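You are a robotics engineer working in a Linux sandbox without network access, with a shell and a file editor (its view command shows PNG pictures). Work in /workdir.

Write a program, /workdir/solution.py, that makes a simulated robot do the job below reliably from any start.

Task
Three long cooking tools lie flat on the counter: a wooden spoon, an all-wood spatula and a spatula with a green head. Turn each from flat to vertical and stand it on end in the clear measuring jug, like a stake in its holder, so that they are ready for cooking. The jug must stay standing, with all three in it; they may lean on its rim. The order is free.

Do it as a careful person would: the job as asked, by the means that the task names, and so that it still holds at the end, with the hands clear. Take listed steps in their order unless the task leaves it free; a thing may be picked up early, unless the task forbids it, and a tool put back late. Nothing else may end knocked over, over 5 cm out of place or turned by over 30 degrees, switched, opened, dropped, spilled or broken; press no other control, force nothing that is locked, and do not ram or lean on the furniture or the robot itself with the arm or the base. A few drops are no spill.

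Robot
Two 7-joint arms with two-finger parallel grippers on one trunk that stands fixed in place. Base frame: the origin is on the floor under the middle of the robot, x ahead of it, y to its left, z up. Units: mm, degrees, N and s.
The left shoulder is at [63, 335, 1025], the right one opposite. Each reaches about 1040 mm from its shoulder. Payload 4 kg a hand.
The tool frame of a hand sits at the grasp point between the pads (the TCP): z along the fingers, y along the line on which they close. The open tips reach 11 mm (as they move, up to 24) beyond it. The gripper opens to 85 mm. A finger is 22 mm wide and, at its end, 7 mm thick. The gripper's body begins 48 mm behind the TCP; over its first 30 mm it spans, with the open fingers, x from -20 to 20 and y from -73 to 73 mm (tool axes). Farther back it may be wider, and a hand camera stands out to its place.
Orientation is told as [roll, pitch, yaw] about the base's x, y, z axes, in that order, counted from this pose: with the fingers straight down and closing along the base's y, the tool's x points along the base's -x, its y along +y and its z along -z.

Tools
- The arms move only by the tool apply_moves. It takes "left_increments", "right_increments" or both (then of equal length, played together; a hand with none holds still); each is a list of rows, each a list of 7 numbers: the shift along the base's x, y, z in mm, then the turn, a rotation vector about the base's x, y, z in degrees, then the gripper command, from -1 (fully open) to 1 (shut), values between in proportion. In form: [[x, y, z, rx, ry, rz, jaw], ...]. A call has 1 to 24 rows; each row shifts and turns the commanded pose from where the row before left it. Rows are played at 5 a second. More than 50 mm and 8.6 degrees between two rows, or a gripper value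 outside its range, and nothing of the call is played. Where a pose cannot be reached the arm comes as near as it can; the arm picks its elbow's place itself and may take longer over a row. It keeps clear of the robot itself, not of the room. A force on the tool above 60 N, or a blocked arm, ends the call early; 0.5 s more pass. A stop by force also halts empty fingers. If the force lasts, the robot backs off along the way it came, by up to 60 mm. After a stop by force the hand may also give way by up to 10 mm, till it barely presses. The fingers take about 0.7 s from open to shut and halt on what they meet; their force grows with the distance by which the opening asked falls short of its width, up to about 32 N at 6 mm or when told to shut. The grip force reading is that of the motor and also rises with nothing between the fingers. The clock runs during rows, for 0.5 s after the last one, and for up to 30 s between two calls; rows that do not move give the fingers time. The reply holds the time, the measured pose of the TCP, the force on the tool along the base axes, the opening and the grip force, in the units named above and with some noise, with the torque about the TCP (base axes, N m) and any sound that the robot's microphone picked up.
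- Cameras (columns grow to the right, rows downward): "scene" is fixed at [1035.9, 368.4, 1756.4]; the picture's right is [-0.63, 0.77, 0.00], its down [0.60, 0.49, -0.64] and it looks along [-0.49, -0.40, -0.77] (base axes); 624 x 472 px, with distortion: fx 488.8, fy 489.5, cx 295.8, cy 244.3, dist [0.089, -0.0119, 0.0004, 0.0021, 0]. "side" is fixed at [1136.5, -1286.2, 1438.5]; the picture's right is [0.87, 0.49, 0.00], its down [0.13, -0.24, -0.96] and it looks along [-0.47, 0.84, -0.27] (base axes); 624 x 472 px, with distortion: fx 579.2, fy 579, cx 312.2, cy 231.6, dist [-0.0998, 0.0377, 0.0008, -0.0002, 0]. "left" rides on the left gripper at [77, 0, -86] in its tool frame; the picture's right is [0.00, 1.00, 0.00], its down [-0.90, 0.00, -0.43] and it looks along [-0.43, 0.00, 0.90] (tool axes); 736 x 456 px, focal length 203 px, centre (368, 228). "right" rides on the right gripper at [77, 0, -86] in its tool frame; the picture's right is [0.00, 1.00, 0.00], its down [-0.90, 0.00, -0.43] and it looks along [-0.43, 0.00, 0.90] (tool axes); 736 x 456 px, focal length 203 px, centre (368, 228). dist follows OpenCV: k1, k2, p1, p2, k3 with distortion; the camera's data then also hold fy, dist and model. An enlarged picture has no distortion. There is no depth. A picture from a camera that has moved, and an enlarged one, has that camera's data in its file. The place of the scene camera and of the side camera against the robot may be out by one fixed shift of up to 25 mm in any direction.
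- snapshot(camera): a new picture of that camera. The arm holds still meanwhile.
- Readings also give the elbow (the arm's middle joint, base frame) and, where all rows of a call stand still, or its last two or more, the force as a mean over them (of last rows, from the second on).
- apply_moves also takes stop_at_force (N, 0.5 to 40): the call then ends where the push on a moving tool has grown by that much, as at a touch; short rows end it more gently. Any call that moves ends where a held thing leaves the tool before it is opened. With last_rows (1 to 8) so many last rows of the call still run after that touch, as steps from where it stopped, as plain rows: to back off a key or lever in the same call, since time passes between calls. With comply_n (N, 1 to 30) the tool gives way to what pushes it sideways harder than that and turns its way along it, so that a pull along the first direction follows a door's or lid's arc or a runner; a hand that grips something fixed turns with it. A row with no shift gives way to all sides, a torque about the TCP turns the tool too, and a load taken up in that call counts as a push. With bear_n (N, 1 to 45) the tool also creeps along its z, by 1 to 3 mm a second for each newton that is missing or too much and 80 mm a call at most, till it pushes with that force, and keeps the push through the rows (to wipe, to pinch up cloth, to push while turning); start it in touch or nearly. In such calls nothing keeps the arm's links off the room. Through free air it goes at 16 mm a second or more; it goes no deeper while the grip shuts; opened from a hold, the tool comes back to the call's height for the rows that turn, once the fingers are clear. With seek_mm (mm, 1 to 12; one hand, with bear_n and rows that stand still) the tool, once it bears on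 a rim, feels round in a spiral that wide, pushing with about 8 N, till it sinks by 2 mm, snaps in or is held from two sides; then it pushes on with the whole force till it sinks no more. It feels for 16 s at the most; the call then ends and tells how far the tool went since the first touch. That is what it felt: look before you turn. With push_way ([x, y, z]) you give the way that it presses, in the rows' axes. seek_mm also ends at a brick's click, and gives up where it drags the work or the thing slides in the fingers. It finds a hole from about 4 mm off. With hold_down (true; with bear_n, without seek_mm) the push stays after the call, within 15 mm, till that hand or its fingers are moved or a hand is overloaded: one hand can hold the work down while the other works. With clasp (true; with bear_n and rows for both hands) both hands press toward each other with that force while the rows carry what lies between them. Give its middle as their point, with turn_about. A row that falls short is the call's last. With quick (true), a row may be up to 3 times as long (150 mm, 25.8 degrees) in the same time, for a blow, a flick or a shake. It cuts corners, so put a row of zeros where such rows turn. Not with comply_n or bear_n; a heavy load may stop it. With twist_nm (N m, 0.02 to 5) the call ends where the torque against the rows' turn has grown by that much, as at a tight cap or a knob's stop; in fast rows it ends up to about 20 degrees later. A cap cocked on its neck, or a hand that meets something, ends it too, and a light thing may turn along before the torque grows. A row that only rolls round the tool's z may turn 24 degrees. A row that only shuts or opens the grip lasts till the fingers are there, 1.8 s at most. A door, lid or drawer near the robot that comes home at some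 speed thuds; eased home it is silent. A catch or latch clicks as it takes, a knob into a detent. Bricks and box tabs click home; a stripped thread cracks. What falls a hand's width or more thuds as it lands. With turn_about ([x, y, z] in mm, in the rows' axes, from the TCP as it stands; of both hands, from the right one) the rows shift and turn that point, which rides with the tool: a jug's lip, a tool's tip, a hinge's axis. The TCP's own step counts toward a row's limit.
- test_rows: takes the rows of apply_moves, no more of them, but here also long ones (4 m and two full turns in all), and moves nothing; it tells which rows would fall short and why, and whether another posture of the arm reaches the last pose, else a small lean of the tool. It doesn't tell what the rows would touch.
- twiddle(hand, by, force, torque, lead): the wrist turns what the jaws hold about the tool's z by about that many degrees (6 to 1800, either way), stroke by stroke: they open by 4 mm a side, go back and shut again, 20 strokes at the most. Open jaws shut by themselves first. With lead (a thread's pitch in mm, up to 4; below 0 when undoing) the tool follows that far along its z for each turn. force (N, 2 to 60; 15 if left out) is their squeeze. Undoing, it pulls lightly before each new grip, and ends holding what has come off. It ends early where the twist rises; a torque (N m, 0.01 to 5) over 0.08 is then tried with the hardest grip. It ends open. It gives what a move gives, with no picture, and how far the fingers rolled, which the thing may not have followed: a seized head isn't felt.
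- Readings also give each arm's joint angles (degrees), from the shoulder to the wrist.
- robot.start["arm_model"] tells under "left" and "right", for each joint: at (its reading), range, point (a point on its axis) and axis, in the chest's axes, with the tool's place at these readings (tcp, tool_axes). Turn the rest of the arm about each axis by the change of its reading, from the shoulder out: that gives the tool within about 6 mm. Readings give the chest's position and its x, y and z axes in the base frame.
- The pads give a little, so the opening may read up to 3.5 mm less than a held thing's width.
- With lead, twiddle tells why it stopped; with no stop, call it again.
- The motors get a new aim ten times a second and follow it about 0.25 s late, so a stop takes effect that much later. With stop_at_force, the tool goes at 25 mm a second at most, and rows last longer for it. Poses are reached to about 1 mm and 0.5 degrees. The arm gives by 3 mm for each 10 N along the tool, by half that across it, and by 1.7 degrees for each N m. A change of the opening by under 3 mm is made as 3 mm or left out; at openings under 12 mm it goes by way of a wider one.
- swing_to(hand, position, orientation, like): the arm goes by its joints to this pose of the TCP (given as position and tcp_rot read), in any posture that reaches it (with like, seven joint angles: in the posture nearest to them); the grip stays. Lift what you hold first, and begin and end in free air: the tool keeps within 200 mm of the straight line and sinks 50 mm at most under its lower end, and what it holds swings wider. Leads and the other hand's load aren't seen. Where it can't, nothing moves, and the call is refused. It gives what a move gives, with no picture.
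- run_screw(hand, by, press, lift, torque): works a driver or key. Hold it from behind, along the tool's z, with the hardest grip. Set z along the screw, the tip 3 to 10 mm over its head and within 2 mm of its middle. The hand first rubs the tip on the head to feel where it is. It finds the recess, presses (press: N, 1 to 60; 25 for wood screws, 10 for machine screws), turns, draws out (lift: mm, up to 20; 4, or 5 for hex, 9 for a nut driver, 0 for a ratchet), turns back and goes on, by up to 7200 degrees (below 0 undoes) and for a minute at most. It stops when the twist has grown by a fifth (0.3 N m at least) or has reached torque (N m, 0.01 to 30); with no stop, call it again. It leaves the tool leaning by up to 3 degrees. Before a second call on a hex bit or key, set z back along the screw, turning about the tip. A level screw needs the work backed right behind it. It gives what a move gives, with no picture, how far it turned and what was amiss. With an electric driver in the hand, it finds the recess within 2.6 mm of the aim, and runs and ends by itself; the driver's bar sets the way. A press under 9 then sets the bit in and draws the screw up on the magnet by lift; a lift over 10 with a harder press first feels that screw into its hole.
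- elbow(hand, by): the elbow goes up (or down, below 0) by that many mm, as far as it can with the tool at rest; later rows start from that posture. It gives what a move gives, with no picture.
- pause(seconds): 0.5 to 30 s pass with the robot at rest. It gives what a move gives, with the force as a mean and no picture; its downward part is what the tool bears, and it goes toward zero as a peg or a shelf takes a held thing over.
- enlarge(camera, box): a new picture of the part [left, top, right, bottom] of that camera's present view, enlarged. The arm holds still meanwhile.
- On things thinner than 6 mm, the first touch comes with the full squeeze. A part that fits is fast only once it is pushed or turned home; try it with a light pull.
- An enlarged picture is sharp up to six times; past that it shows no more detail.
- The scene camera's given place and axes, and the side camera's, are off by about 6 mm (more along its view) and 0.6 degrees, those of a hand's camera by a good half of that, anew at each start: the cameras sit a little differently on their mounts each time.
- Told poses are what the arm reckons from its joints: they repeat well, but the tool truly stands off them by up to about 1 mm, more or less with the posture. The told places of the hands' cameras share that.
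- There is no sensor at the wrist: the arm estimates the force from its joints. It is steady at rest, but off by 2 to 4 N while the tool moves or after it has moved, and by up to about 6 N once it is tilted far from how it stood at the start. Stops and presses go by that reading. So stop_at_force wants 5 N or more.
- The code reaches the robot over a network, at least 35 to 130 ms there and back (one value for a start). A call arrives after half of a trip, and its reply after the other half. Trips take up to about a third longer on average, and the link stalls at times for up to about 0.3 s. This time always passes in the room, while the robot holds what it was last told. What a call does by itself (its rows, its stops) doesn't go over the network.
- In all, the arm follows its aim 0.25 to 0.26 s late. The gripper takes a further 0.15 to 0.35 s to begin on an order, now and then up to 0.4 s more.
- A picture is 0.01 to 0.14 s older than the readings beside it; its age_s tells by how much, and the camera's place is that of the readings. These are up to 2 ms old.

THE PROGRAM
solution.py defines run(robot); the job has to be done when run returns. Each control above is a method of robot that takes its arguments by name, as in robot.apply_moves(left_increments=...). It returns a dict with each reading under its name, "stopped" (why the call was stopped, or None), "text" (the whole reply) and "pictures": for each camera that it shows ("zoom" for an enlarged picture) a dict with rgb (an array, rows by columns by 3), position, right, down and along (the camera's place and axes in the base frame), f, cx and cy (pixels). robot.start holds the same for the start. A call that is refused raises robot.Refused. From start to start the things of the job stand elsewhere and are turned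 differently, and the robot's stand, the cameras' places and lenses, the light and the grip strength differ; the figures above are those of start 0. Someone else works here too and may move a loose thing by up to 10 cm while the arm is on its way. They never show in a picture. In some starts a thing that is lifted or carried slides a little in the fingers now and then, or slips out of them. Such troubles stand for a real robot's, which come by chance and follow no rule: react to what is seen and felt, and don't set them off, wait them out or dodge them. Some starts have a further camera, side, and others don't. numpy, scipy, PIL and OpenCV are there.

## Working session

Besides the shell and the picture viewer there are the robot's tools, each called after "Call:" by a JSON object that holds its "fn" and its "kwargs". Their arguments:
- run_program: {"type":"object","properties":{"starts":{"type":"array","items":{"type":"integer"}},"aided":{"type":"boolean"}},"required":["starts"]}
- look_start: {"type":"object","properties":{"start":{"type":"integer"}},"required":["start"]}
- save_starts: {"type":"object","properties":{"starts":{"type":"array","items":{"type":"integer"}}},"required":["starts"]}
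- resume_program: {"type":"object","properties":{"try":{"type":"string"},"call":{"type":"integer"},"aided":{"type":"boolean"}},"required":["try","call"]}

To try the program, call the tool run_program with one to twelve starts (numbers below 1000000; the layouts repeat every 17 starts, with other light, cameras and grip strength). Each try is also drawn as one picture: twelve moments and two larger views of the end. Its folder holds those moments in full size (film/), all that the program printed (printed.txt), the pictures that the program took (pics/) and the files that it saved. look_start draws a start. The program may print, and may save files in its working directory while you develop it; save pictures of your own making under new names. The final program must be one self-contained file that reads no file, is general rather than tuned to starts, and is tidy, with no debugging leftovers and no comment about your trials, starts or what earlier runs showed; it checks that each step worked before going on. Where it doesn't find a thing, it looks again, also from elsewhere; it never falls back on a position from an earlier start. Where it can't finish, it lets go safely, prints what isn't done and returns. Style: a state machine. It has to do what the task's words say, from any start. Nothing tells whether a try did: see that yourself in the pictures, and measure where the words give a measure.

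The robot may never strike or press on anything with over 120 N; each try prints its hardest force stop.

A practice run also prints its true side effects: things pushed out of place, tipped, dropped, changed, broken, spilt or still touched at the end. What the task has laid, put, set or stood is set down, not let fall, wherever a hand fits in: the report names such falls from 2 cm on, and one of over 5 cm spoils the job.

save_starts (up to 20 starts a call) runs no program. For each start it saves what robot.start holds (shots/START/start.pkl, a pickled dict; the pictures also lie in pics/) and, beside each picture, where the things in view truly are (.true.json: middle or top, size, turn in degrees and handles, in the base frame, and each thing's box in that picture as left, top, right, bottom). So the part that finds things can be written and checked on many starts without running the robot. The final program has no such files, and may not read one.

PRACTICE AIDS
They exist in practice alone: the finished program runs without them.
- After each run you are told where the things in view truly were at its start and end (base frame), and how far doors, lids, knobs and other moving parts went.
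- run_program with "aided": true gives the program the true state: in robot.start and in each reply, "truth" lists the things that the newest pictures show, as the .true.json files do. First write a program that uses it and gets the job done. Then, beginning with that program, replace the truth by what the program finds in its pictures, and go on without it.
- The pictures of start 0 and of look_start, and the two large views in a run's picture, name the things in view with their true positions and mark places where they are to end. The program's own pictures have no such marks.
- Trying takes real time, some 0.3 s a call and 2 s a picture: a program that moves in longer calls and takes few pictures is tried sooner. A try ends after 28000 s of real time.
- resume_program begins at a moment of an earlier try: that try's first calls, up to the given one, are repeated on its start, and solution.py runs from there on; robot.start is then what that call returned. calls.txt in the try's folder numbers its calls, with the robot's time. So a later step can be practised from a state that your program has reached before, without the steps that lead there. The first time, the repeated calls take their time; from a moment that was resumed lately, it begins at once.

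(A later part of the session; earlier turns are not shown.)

View /workdir/pics/s.png

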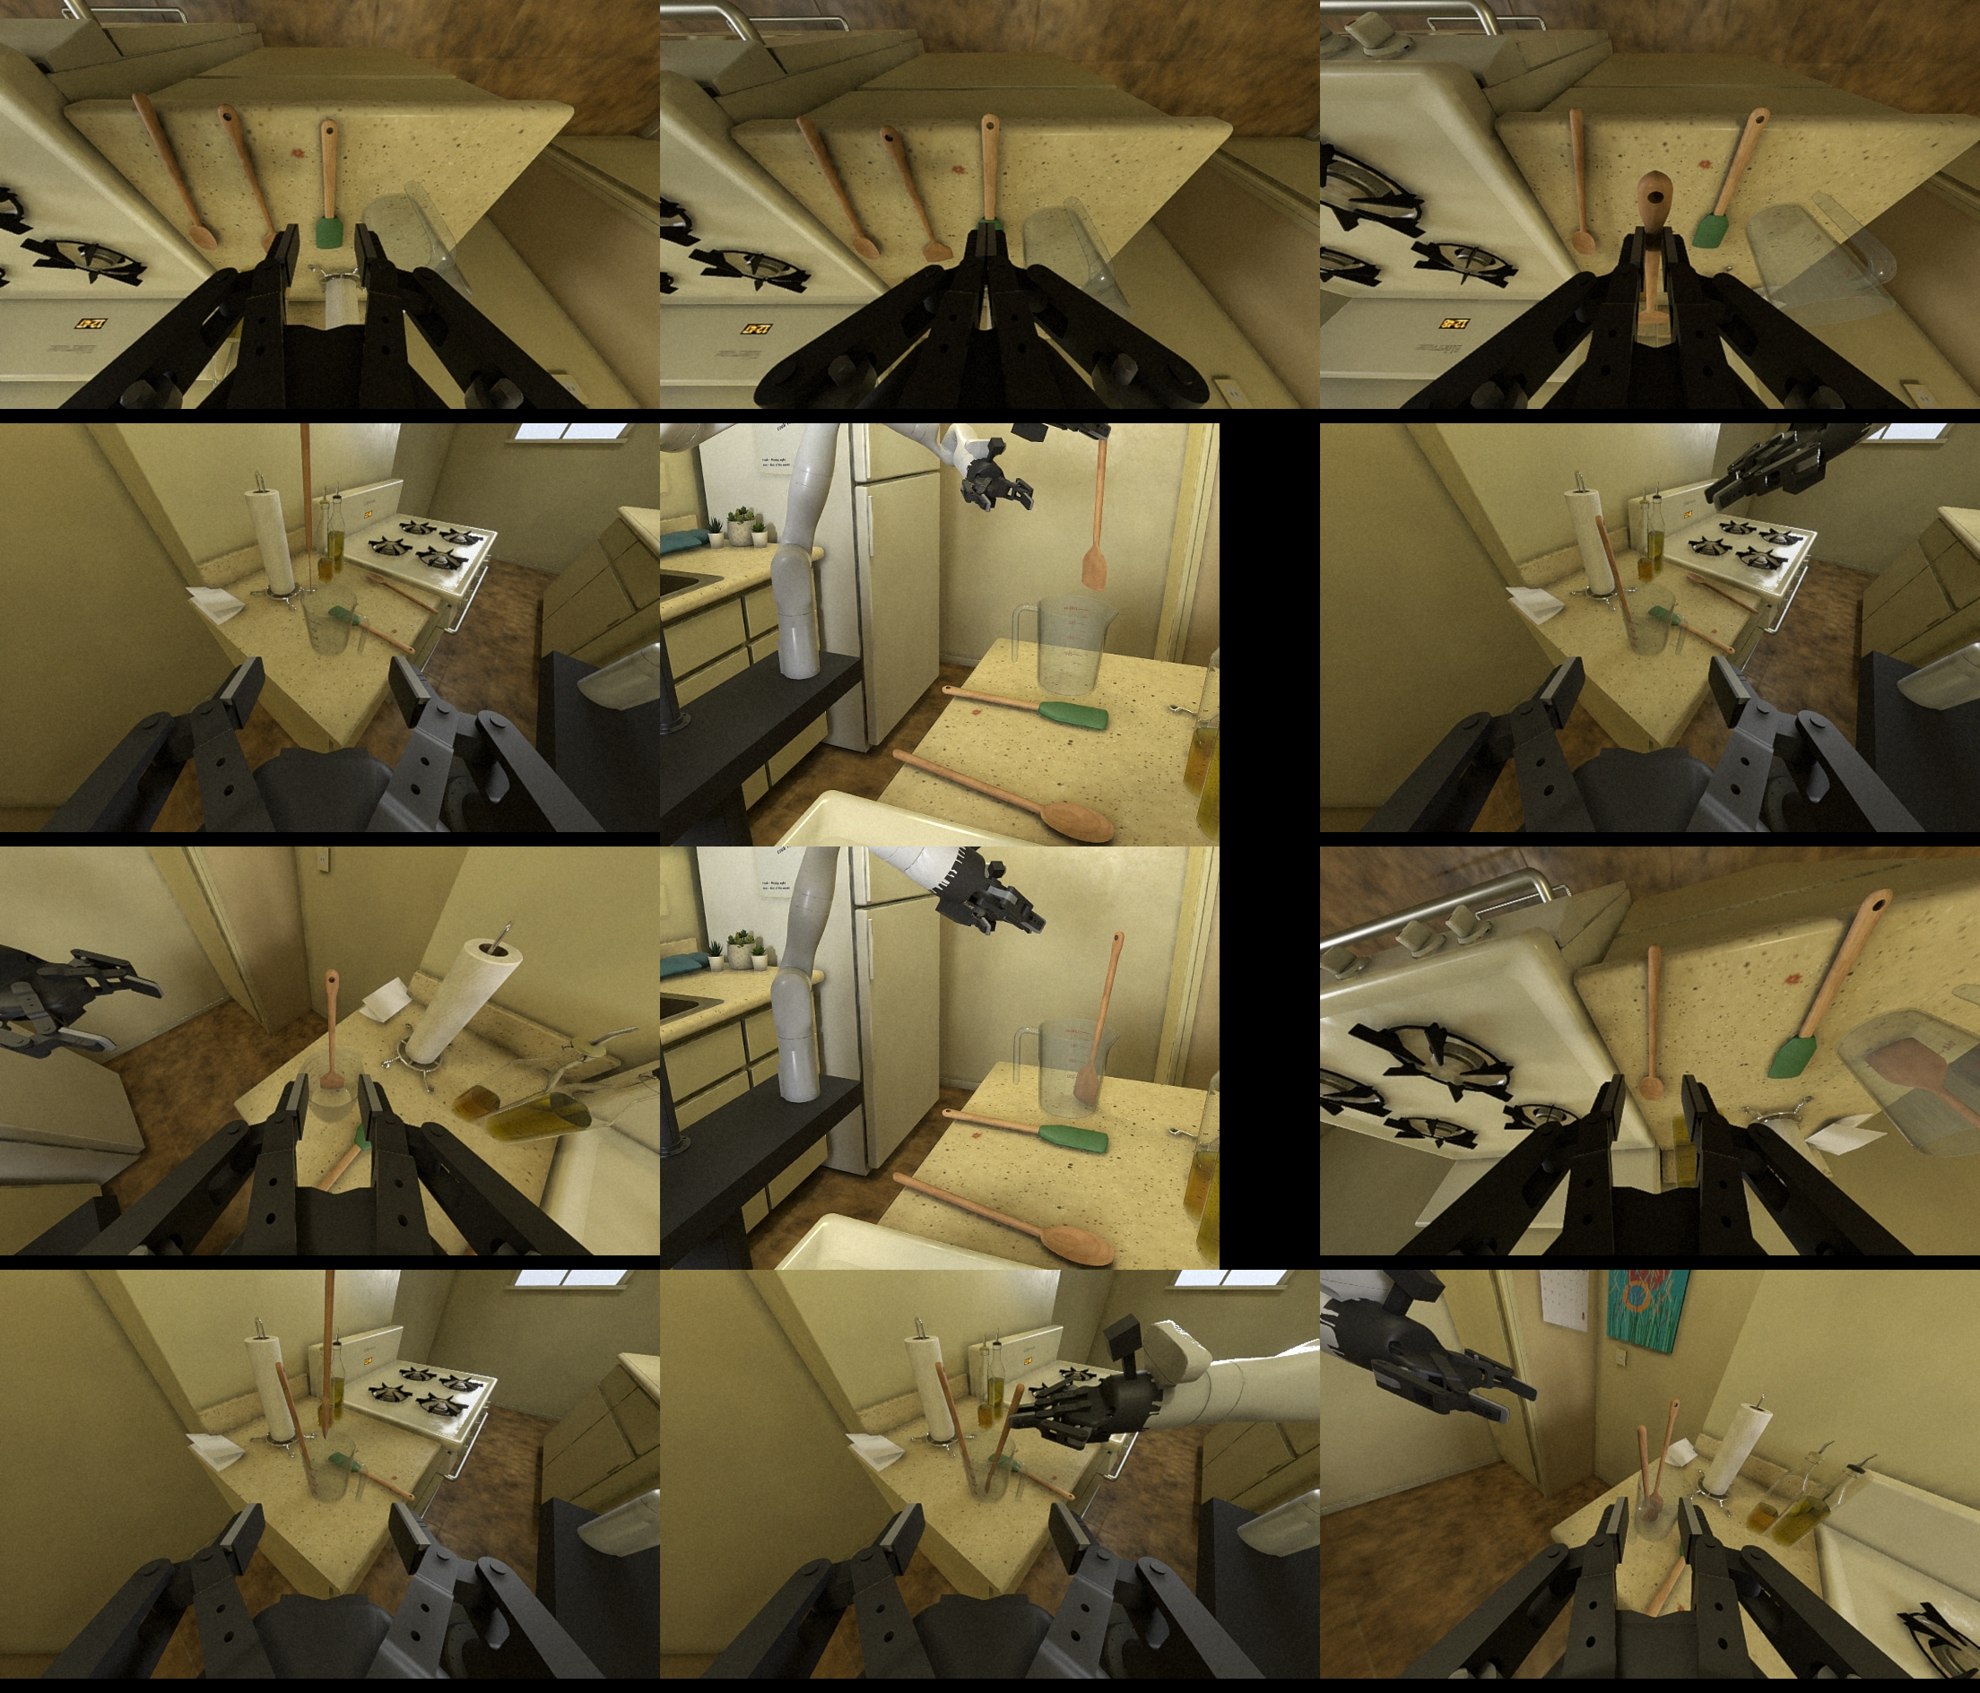

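Call:
{"fn": "run_program", "kwargs": {"starts": [7,9,15,6], "aided": true}}

```text
start 7: the program ran to its end; ended at 101 s after 70 calls; force stops 1, the hardest at 62 N; side effects: none; picture: runs/004_start7/film.png
truly, at the start (base frame, mm): wooden spoon middle [636.0, -220.0, 923.0], turned 0.0 degrees; measuring jug top [617.0, 126.0, 919.0], turned 76.0 degrees; wooden spatula middle [636.0, -110.0, 921.0], turned 0.0 degrees; silicone spatula middle [636.0, 0.0, 921.0], turned 0.0 degrees; measuring jug middle [620.0, 140.0, 987.0], turned 76.0 degrees; rear left burner knob middle [455.0, -435.0, 837.0], turned to 0.0 degrees (shut 0.0, open 180.0); front left burner knob middle [455.0, -515.0, 837.0], turned to 0.0 degrees (shut 0.0, open 180.0)
truly, at the end (base frame, mm): wooden spoon middle [567.0, 143.0, 1065.0], turned -15.0 degrees; measuring jug top [617.0, 126.0, 919.0], turned 76.0 degrees; wooden spatula middle [653.0, 163.0, 1066.0], turned -131.0 degrees; silicone spatula middle [636.0, 0.0, 921.0], turned 0.0 degrees; measuring jug middle [621.0, 140.0, 987.0], turned 76.0 degrees
truly, parts that move: rear left burner knob turns from 0 (shut) to 180 (open) degrees: 0 at the start, 0 to 0 on the way, 0 at the end; front left burner knob turns from 0 (shut) to 180 (open) degrees: 0 at the start, 0 to 0 on the way, 0 at the end; utensil drawer slides from 0 (shut) to 360 (open) mm: 0 at the start, 0 to 0 on the way, 0 at the end
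442
   t 76.0 right [ 532.8 -220.1  942.9] [ -7.6  21.6 -31.8 108.4  30.8  37.4 137. ] F [0.1, 1.6, -0.1] w 40.0 0.1 []
   err [-0.1 -0.1  0.6] [ 0.2 -0.3 -0.3]
grip 12.4 35.6 [0.2, 1.3, -0.5] [532.7, -220.2, 942.6] 77.3
   t 79.3 right [ 513.3 -220.5 1071.8] [-15.3  11.3 -39.2  95.4  17.   57.9 151.1] F [-0.3, 0.8, -0.7] w 12.4 35.3 []
   err [ 0.4 -0.5 -0.5] [ 0.2 -0.1  0.2]
{'name': 'wooden spoon', 'centre': [617.0, -220.0, 1050.0], 'size': [299.0, 48.0, 16.0], 'yaw': 0.0, 'tilt': 2, 'foot_top_z': [1040.0, 1061.0], 'handles': [[557.0, -220.0, 1050.0]]}
  ik right [ 51.4   3.9   5.7  81.   22.   27.3 -23.9] 3.682706518915756e-13
   t 81.7 right [ 562.7 -121.3 1144.2] [ -0.2   9.7 -32.7  90.4  20.9  48.1  91.2] F [0.0, 1.4, -2.6] w 12.4 36.4 []
   t 83.9 right [ 570.3  -12.7 1244.6] [ 13.7   7.5 -27.2  85.3  25.3  38.5  31.3] F [2.1, 0.8, -3.2] w 12.4 36.0 []
   t 86.2 right [ 533.8   85.2 1366.8] [ 25.5   4.9 -23.   80.3  28.4  28.3 -28.1] F [2.4, 1.2, -2.4] w 12.4 35.7 []
   err [-0.6  0.1  0.1] [-0.  -0.   0.2]
   t 87.1 right [ 584.2  119.6 1336.4] [ 29.1  13.2 -20.3  76.3  35.7  25.1 -33.3] F [2.0, 1.5, -0.6] w 12.4 35.8 []
   err [ 0.6  0.1 -0.3] [-0.  -0.   0.3]
{'name': 'wooden spoon', 'centre': [603.0, 132.0, 1233.0], 'size': [299.0, 48.0, 16.0], 'yaw': 21.0, 'tilt': 91, 'foot_top_z': [1084.0, 1383.0], 'handles': [[603.0, 132.0, 1293.0]]} planned tip [ 602.9  131.1 1084. ]
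   t 91.2 right [ 527.5  140.3 1171.1] [  59.    17.4    4.   110.3  134.6   32.9 -134.8] F [3.7, 1.7, -2.9] w 12.4 35.9 []
   err [-0.8  0.6 -0.2] [ 0.3 -0.  -0.2]
   t 93.2 right [ 527.9  139.2 1161.8] [  58.4   18.2    3.3  111.2  136.3   34.1 -136.4] F [1.9, 2.2, 1.6] w 12.4 35.9 []
   err [-0.4 -0.5  3.5] [ 0.  -0.2 -0.2]
{'name': 'wooden spoon', 'centre': [569.0, 143.0, 1065.0], 'size': [299.0, 48.0, 16.0], 'yaw': -16.0, 'tilt': 99, 'foot_top_z': [914.0, 1215.0], 'handles': [[556.0, 148.0, 1123.0]]}
grip 35.3 0.1 [2.9, 2.1, -2.5] [527.9, 139.1, 1161.8] 95.0
   t 97.6 right [ 387.6   45.9 1212.4] [  66.7   -5.3   -4.5  127.2  109.7   41.  -114.4] F [2.5, 1.9, -3.3] w 35.3 0.0 []
   err [-0.   0.1 -3.6] [0.1 0.5 0.2]
{'name': 'wooden spoon', 'centre': [567.0, 143.0, 1065.0], 'size': [299.0, 48.0, 16.0], 'yaw': -15.0, 'tilt': 99, 'foot_top_z': [914.0, 1215.0], 'handles': [[553.0, 148.0, 1122.0]]}
{'name': 'measuring jug', 'centre': [621.0, 140.0, 987.0], 'size': [173.0, 120.0, 145.0], 'yaw': 76.0, 'tilt': 0, 'foot_top_z': [915.0, 1060.0], 'handles': [[640.0, 219.0, 995.0]]}

start 9: the program ran to its end; ended at 115 s after 74 calls; force stops 0; side effects: measuring jug tipped; spatula on the floor; measuring jug was pushed out of place; picture: runs/004_start9/film.png
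truly, at the start (base frame, mm): wooden spoon middle [753.0, -120.0, 923.0], turned 0.0 degrees; measuring jug top [741.0, 289.0, 919.0], turned 51.0 degrees; wooden spatula middle [714.0, -27.0, 921.0], turned 175.0 degrees; silicone spatula middle [753.0, 100.0, 921.0], turned 0.0 degrees; measuring jug middle [750.0, 300.0, 987.0], turned 51.0 degrees; rear left burner knob middle [455.0, -335.0, 837.0], turned to 0.0 degrees (shut 0.0, open 180.0)
truly, at the end (base frame, mm): wooden spoon middle [632.0, 248.0, 920.0], turned 25.0 degrees; measuring jug top [627.0, 918.0, 50.0], turned 141.0 degrees; wooden spatula middle [1039.0, 551.0, 6.0], turned 45.0 degrees; silicone spatula middle [753.0, 100.0, 921.0], turned 0.0 degrees
truly, parts that move: rear left burner knob turns from 0 (shut) to 180 (open) degrees: 0 at the start, 0 to 0 on the way, 0 at the end; utensil drawer slides from 0 (shut) to 360 (open) mm: 0 at the start, 0 to 0 on the way, 0 at the end; front left burner knob turns from 0 (shut) to 180 (open) degrees: 0 at the start, 0 to 0 on the way, 0 at the end
   t 90.2 right [ 649.4 -119.7  942.8] [ 32.9  35.7  16.5  80.2  -3.8  46.6 161.5] F [-0.8, 1.9, -0.5] w 39.9 0.0 []
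   err [-0.5  0.3 -0.2] [0.1 0.2 0.2]
grip 12.4 42.7 [-1.4, 1.1, -1.3] [649.6, -119.8, 942.8] 91.7
   t 93.6 right [ 630.3 -119.4 1072.9] [ 34.6  28.4  18.2  68.1  -2.   66.1 160.9] F [0.6, -0.6, -1.5] w 12.4 43.1 []
   err [ 0.4  0.6 -0.1] [-0.3  0.3  0.3]
{'name': 'wooden spoon', 'centre': [734.0, -118.0, 1053.0], 'size': [299.0, 48.0, 16.0], 'yaw': 1.0, 'tilt': 1, 'foot_top_z': [1044.0, 1061.0], 'handles': [[674.0, -119.0, 1051.0]]}
  ik right [ 51.4  37.1  10.   32.    8.5  42.5 -14.9] 7.952402648258677e-13
   t 96.0 right [ 685.5    0.9 1152.9] [ 45.9  31.9  27.2  56.8  -7.3  58.1 107.1] F [-1.0, -0.9, -1.2] w 12.4 42.8 []
   t 98.2 right [ 696.4  129.4 1252.2] [ 55.1  35.9  37.2  44.7 -17.4  51.4  53.6] F [0.5, -2.2, -2.3] w 12.4 42.9 []
   t 100.5 right [ 661.1  245.7 1367.3] [ 61.8  39.3  47.   33.  -29.7  44.6  -0.8] F [0.1, -0.1, -1.6] w 12.0 43.4 []
   err [-0.1 -1.2  0.3] [-0.1  0.1  0.2]
   t 101.9 right [ 710.6  280.5 1335.5] [ 48.3  54.1  46.3   2.2 -31.7  55.3 -12.1] F [0.5, -0.1, -1.2] w 12.0 42.9 []
   err [ 0.2 -0.8 -1.5] [ 0.3  0.1 -0.4]
{'name': 'wooden spoon', 'centre': [732.0, 298.0, 1230.0], 'size': [299.0, 48.0, 16.0], 'yaw': 40.0, 'tilt': 94, 'foot_top_z': [1081.0, 1380.0], 'handles': [[730.0, 296.0, 1289.0]]} planned tip [ 726.9  294.1 1084. ]
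   t 105.4 right [ 655.3  302.3 1173.4] [ 76.7  48.   48.6  67.3 -28.3   0.7   5. ] F [-0.3, -0.1, -0.4] w 12.0 42.8 []
   err [0.4 0.8 1.1] [-0.   0.1 -0.2]
   t 107.6 right [ 655.1  302.5 1159.2] [ 75.7  47.9  45.8  69.  -27.5  -2.1   5.6] F [2.0, -0.5, 0.2] w 12.0 42.9 []
   err [ 0.2  1.  -0.1] [-0.   0.1  0.4]
{'name': 'wooden spoon', 'centre': [699.0, 311.0, 1060.0], 'size': [299.0, 48.0, 16.0], 'yaw': -8.0, 'tilt': 100, 'foot_top_z': [910.0, 1210.0], 'handles': [[684.0, 314.0, 1118.0]]}
grip 35.3 0.0 [1.9, -0.6, 0.3] [655.1, 302.5, 1159.2] 109.0
   t 111.5 right [ 514.7  206.8 1212.8] [105.   30.2  65.4  98.5 -28.3  -7.5  10.5] F [1.1, -0.9, -1.1] w 35.3 0.0 [('heard', 'thud')]
   err [-0.6 -1.7 -0.9] [0.  0.1 0.1]
{'name': 'wooden spoon', 'centre': [632.0, 248.0, 920.0], 'size': [299.0, 48.0, 16.0], 'yaw': 25.0, 'tilt': 174, 'foot_top_z': [909.0, 931.0], 'handles': [[578.0, 223.0, 921.0]]}
{'name': 'measuring jug', 'centre': [750.0, 300.0, 987.0], 'size': [173.0, 120.0, 145.0], 'yaw': 51.0, 'tilt': 0, 'foot_top_z': [915.0, 1060.0], 'handles': [[800.0, 363.0, 995.0]]}

start 15: the program ran to its end; ended at 188 s after 107 calls; force stops 2, the hardest at 60 N; side effects: measuring jug tipped; measuring jug was pushed out of place; measuring jug was dropped, not set down; picture: runs/004_start15/film.png
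truly, at the start (base frame, mm): wooden spoon middle [644.0, -260.0, 923.0], turned -173.0 degrees; measuring jug top [721.0, 149.0, 919.0], turned -4.0 degrees; wooden spatula middle [673.0, -136.0, 921.0], turned -179.0 degrees; silicone spatula middle [642.0, 1.0, 921.0], turned -161.0 degrees; measuring jug middle [736.0, 148.0, 987.0], turned -4.0 degrees
truly, at the end (base frame, mm): wooden spoon middle [644.0, -260.0, 923.0], turned -173.0 degrees; wooden spatula middle [686.0, -188.0, 921.0], turned -176.0 degrees; silicone spatula middle [644.0, 0.0, 921.0], turned -161.0 degrees
truly, parts that move: utensil drawer slides from 0 (shut) to 360 (open) mm: 0 at the start, 0 to 0 on the way, 0 at the end; rear left burner knob turns from 0 (shut) to 180 (open) degrees: 0 at the start, 0 to 0 on the way, 0 at the end
 [311.5 669.9 924.9] [ 72.4  91.9 -21.2   1.3 -24.3  15.2  34.9] F [-2.1, -1.2, 2.8] w 0.0 0.1 []
   t 161.8 right [312.5 670.  922.9] [ 72.4  92.3 -21.8   1.2 -25.   14.8  36.6] F [-3.0, -0.6, 2.8] w 0.0 0.0 []
   t 162.9 right [313.7 669.9 920.2] [ 72.5  92.5 -21.3   1.2 -24.5  14.3  35.5] F [-2.0, -1.7, 3.3] w 0.0 0.0 []
   t 164.1 right [314.3 670.3 917.6] [ 72.4  92.2 -22.    2.8 -25.2  12.4  37.2] F [-2.8, -1.1, 3.1] w 0.0 0.0 []
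   t 165.3 right [315.9 670.4 915.7] [ 72.6  93.  -21.6   1.2 -24.9  12.9  36.6] F [-2.3, 0.2, 1.5] w 0.0 0.1 []
   t 166.5 right [317.  670.5 913.8] [ 72.5  92.6 -22.4   2.9 -25.6  11.1  38.4] F [-1.6, -0.3, 2.0] w 0.0 0.0 []
   t 167.7 right [318.2 670.5 911.4] [ 72.6  93.2 -22.1   2.2 -26.6  11.   39.4] F [-2.4, 0.3, 2.8] w 0.0 0.1 []
   t 169.6 right [319.4 670.3 908.3] [ 72.9  93.6 -19.    1.6 -26.8  10.6  36.5] F [-2.2, -0.8, 3.2] w 0.0 0.1 []
   t 170.5 right [319.  670.5 906.9] [ 72.9  93.2 -18.9   2.9 -26.6   9.4  36. ] F [-3.3, -1.2, 2.8] w 0.0 0.1 []
   t 172.5 right [320.8 670.  903.8] [ 73.   93.7 -15.9   1.9 -27.7   9.7  34.1] F [-3.2, 0.5, 1.8] w 0.0 0.1 []
   t 174.6 right [322.2 670.  900.6] [ 73.3  94.1 -12.2   1.7 -29.4   8.6  32.5] F [-1.2, -0.2, 1.9] w 0.0 0.0 []
   t 175.5 right [323.8 669.7 898.6] [ 73.2  94.6 -13.8   1.2 -30.9   8.6  35.8] F [-1.8, -0.5, 2.3] w 0.0 0.1 []
   t 176.5 right [323.9 669.8 897.4] [ 73.2  94.8 -14.    1.2 -31.1   8.5  36.3] F [-1.9, -1.0, 2.5] w 0.0 0.1 []
   t 177.6 right [324.3 669.7 896.3] [ 73.3  94.5 -13.1   1.8 -30.4   7.7  34.7] F [-2.3, -0.7, 2.8] w 0.0 0.0 []
   t 178.8 right [324.4 669.7 895.9] [ 73.3  94.5 -11.5   1.9 -32.    7.6  34.7] F [-2.6, 0.0, 3.2] w 0.0 0.1 []
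   err [-357.5 -455.1  413.2] [-15.5  35.4  40.7]
{'name': 'wooden spoon', 'centre': [644.0, -260.0, 923.0], 'size': [299.0, 48.0, 16.0], 'yaw': -173.0, 'tilt': 0, 'foot_top_z': [915.0, 931.0], 'handles': [[703.0, -253.0, 921.0]]}
grip 34.6 0.1 [-3.1, -0.5, 3.4] [324.8, 669.9, 895.7] 180.0
   t 184.6 right [230.1 544.5 949.9] [ 63.8  64.8 -30.7  73.9  -7.8 -34.6  24.1] F [-2.0, -1.0, 3.2] w 34.6 0.0 []
   err [ 0.4 -0.7  0.2] [-0.1  0.2  0.1]
{'name': 'wooden spoon', 'centre': [644.0, -260.0, 923.0], 'size': [299.0, 48.0, 16.0], 'yaw': -173.0, 'tilt': 0, 'foot_top_z': [915.0, 931.0], 'handles': [[703.0, -253.0, 921.0]]}
{'name': 'measuring jug', 'centre': [757.0, 156.0, 987.0], 'size': [173.0, 120.0, 145.0], 'yaw': -14.0, 'tilt': 0, 'foot_top_z': [915.0, 1060.0], 'handles': [[836.0, 137.0, 995.0]]}

start 6: the program ran to its end; ended at 120 s after 80 calls; force stops 0; side effects: spatula on the floor; picture: runs/004_start6/film.png
truly, at the start (base frame, mm): wooden spoon middle [761.0, -197.0, 923.0], turned 168.0 degrees; measuring jug top [665.0, 189.0, 919.0], turned 32.0 degrees; wooden spatula middle [716.0, -60.0, 921.0], turned 0.0 degrees; silicone spatula middle [735.0, 41.0, 921.0], turned -4.0 degrees; measuring jug middle [677.0, 197.0, 987.0], turned 32.0 degrees; rear left burner knob middle [505.0, -385.0, 837.0], turned to 0.0 degrees (shut 0.0, open 180.0)
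truly, at the end (base frame, mm): wooden spoon middle [761.0, -197.0, 923.0], turned 168.0 degrees; measuring jug top [665.0, 189.0, 919.0], turned 32.0 degrees; wooden spatula middle [441.0, -133.0, 6.0], turned 57.0 degrees; silicone spatula middle [787.0, 31.0, 921.0], turned -4.0 degrees; measuring jug middle [677.0, 197.0, 987.0], turned 32.0 degrees
truly, parts that move: rear left burner knob turns from 0 (shut) to 180 (open) degrees: 0 at the start, 0 to 0 on the way, 0 at the end; utensil drawer slides from 0 (shut) to 360 (open) mm: 0 at the start, 0 to 0 on the way, 0 at the end; front left burner knob turns from 0 (shut) to 180 (open) degrees: 0 at the start, 0 to 0 on the way, 0 at the end
10166067
   t 95.6 right [ 819.9 -198.7  961.9] [  7.6  71.  -14.    1.2   9.   93.8  -8.3] F [0.7, -2.1, 0.7] w 40.0 0.1 []
   err [-30.3  17.3  -2.7] [ 6.5 -1.9 13.2]
grip 0.0 27.1 [-0.2, -2.7, -0.7] [820.0, -197.9, 961.7] 97.0
   t 98.0 right [ 819.1 -200.3  970.7] [  7.8  69.9 -13.5   2.1   9.4  93.6  -9.5] F [1.8, -0.6, -0.1] w 0.0 27.2 []
   err [ -11.1   15.7 -123.9] [ 5.8 -2.3 12.3]
{'name': 'wooden spoon', 'centre': [761.0, -197.0, 923.0], 'size': [299.0, 48.0, 16.0], 'yaw': 168.0, 'tilt': 0, 'foot_top_z': [915.0, 931.0], 'handles': [[819.0, -210.0, 921.0]]}
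  ik right [ 48.1  16.9   5.8 106.3 -10.9 -45.6   7.5] 4.130703993751877e-13
   t 100.3 right [ 841.2   29.5 1067.1] [ 19.3  52.9 -14.6  36.4  11.3  47.7  -7.3] F [1.8, 1.3, -0.7] w 0.0 26.7 []
   t 102.6 right [ 743.3  152.9 1192.8] [ 34.6  34.6  -0.9  71.6  15.2   0.9 -17.4] F [2.1, -0.1, -1.4] w 0.0 27.3 []
   t 104.9 right [ 586.8  110.6 1319.2] [ 65.   17.8  27.7 106.9  -7.3 -44.4  -2. ] F [1.7, 1.4, -2.5] w 0.0 27.0 []
   err [-0.3 -0.3 -0.2] [-0.1  0.1 -0.1]
   t 106.0 right [ 636.1  145.9 1289.7] [ 60.6  27.4  26.2  98.7  -6.1 -45.2  -6.7] F [3.5, 2.0, -0.8] w 0.0 26.8 []
   err [-0.1  0.6  0.3] [-0.1 -0.  -0. ]
{'name': 'wooden spoon', 'centre': [761.0, -197.0, 923.0], 'size': [299.0, 48.0, 16.0], 'yaw': 168.0, 'tilt': 0, 'foot_top_z': [915.0, 931.0], 'handles': [[819.0, -210.0, 921.0]]} planned tip [ 650.9  194.1 1084. ]
   t 109.5 right [ 590.5  161.4 1128.6] [ 63.2  48.9  26.2 110.3 -12.5 -82.6  -3. ] F [3.4, -0.3, -0.2] w 0.0 26.5 []
   err [-0.4 -0.4 -0.8] [-0.2  0.   0.3]
   t 111.5 right [ 591.   162.4 1116.7] [ 63.1  50.8  25.5 109.9 -14.  -84.3  -3.1] F [2.8, -0.1, -0.3] w 0.0 26.4 []
   err [0.1 0.6 0.3] [ 0.3 -0.  -0.1]
{'name': 'wooden spoon', 'centre': [761.0, -197.0, 923.0], 'size': [299.0, 48.0, 16.0], 'yaw': 168.0, 'tilt': 0, 'foot_top_z': [915.0, 931.0], 'handles': [[819.0, -210.0, 921.0]]}
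grip 34.8 0.0 [2.8, -0.1, -0.3] [591.0, 162.4, 1116.8] 113.0
   t 115.6 right [ 457.    63.8 1133.9] [  69.7   42.4   24.4  140.5  -18.1 -105.4   -4.9] F [2.8, -0.3, -0.1] w 34.8 0.1 []
   err [-0.2 -0.7  0.7] [-0.   0.1 -0. ]
{'name': 'wooden spoon', 'centre': [761.0, -197.0, 923.0], 'size': [299.0, 48.0, 16.0], 'yaw': 168.0, 'tilt': 0, 'foot_top_z': [915.0, 931.0], 'handles': [[819.0, -210.0, 921.0]]}
{'name': 'measuring jug', 'centre': [677.0, 197.0, 987.0], 'size': [173.0, 120.0, 145.0], 'yaw': 32.0, 'tilt': 0, 'foot_top_z': [915.0, 1060.0], 'handles': [[745.0, 240.0, 995.0]]}
```

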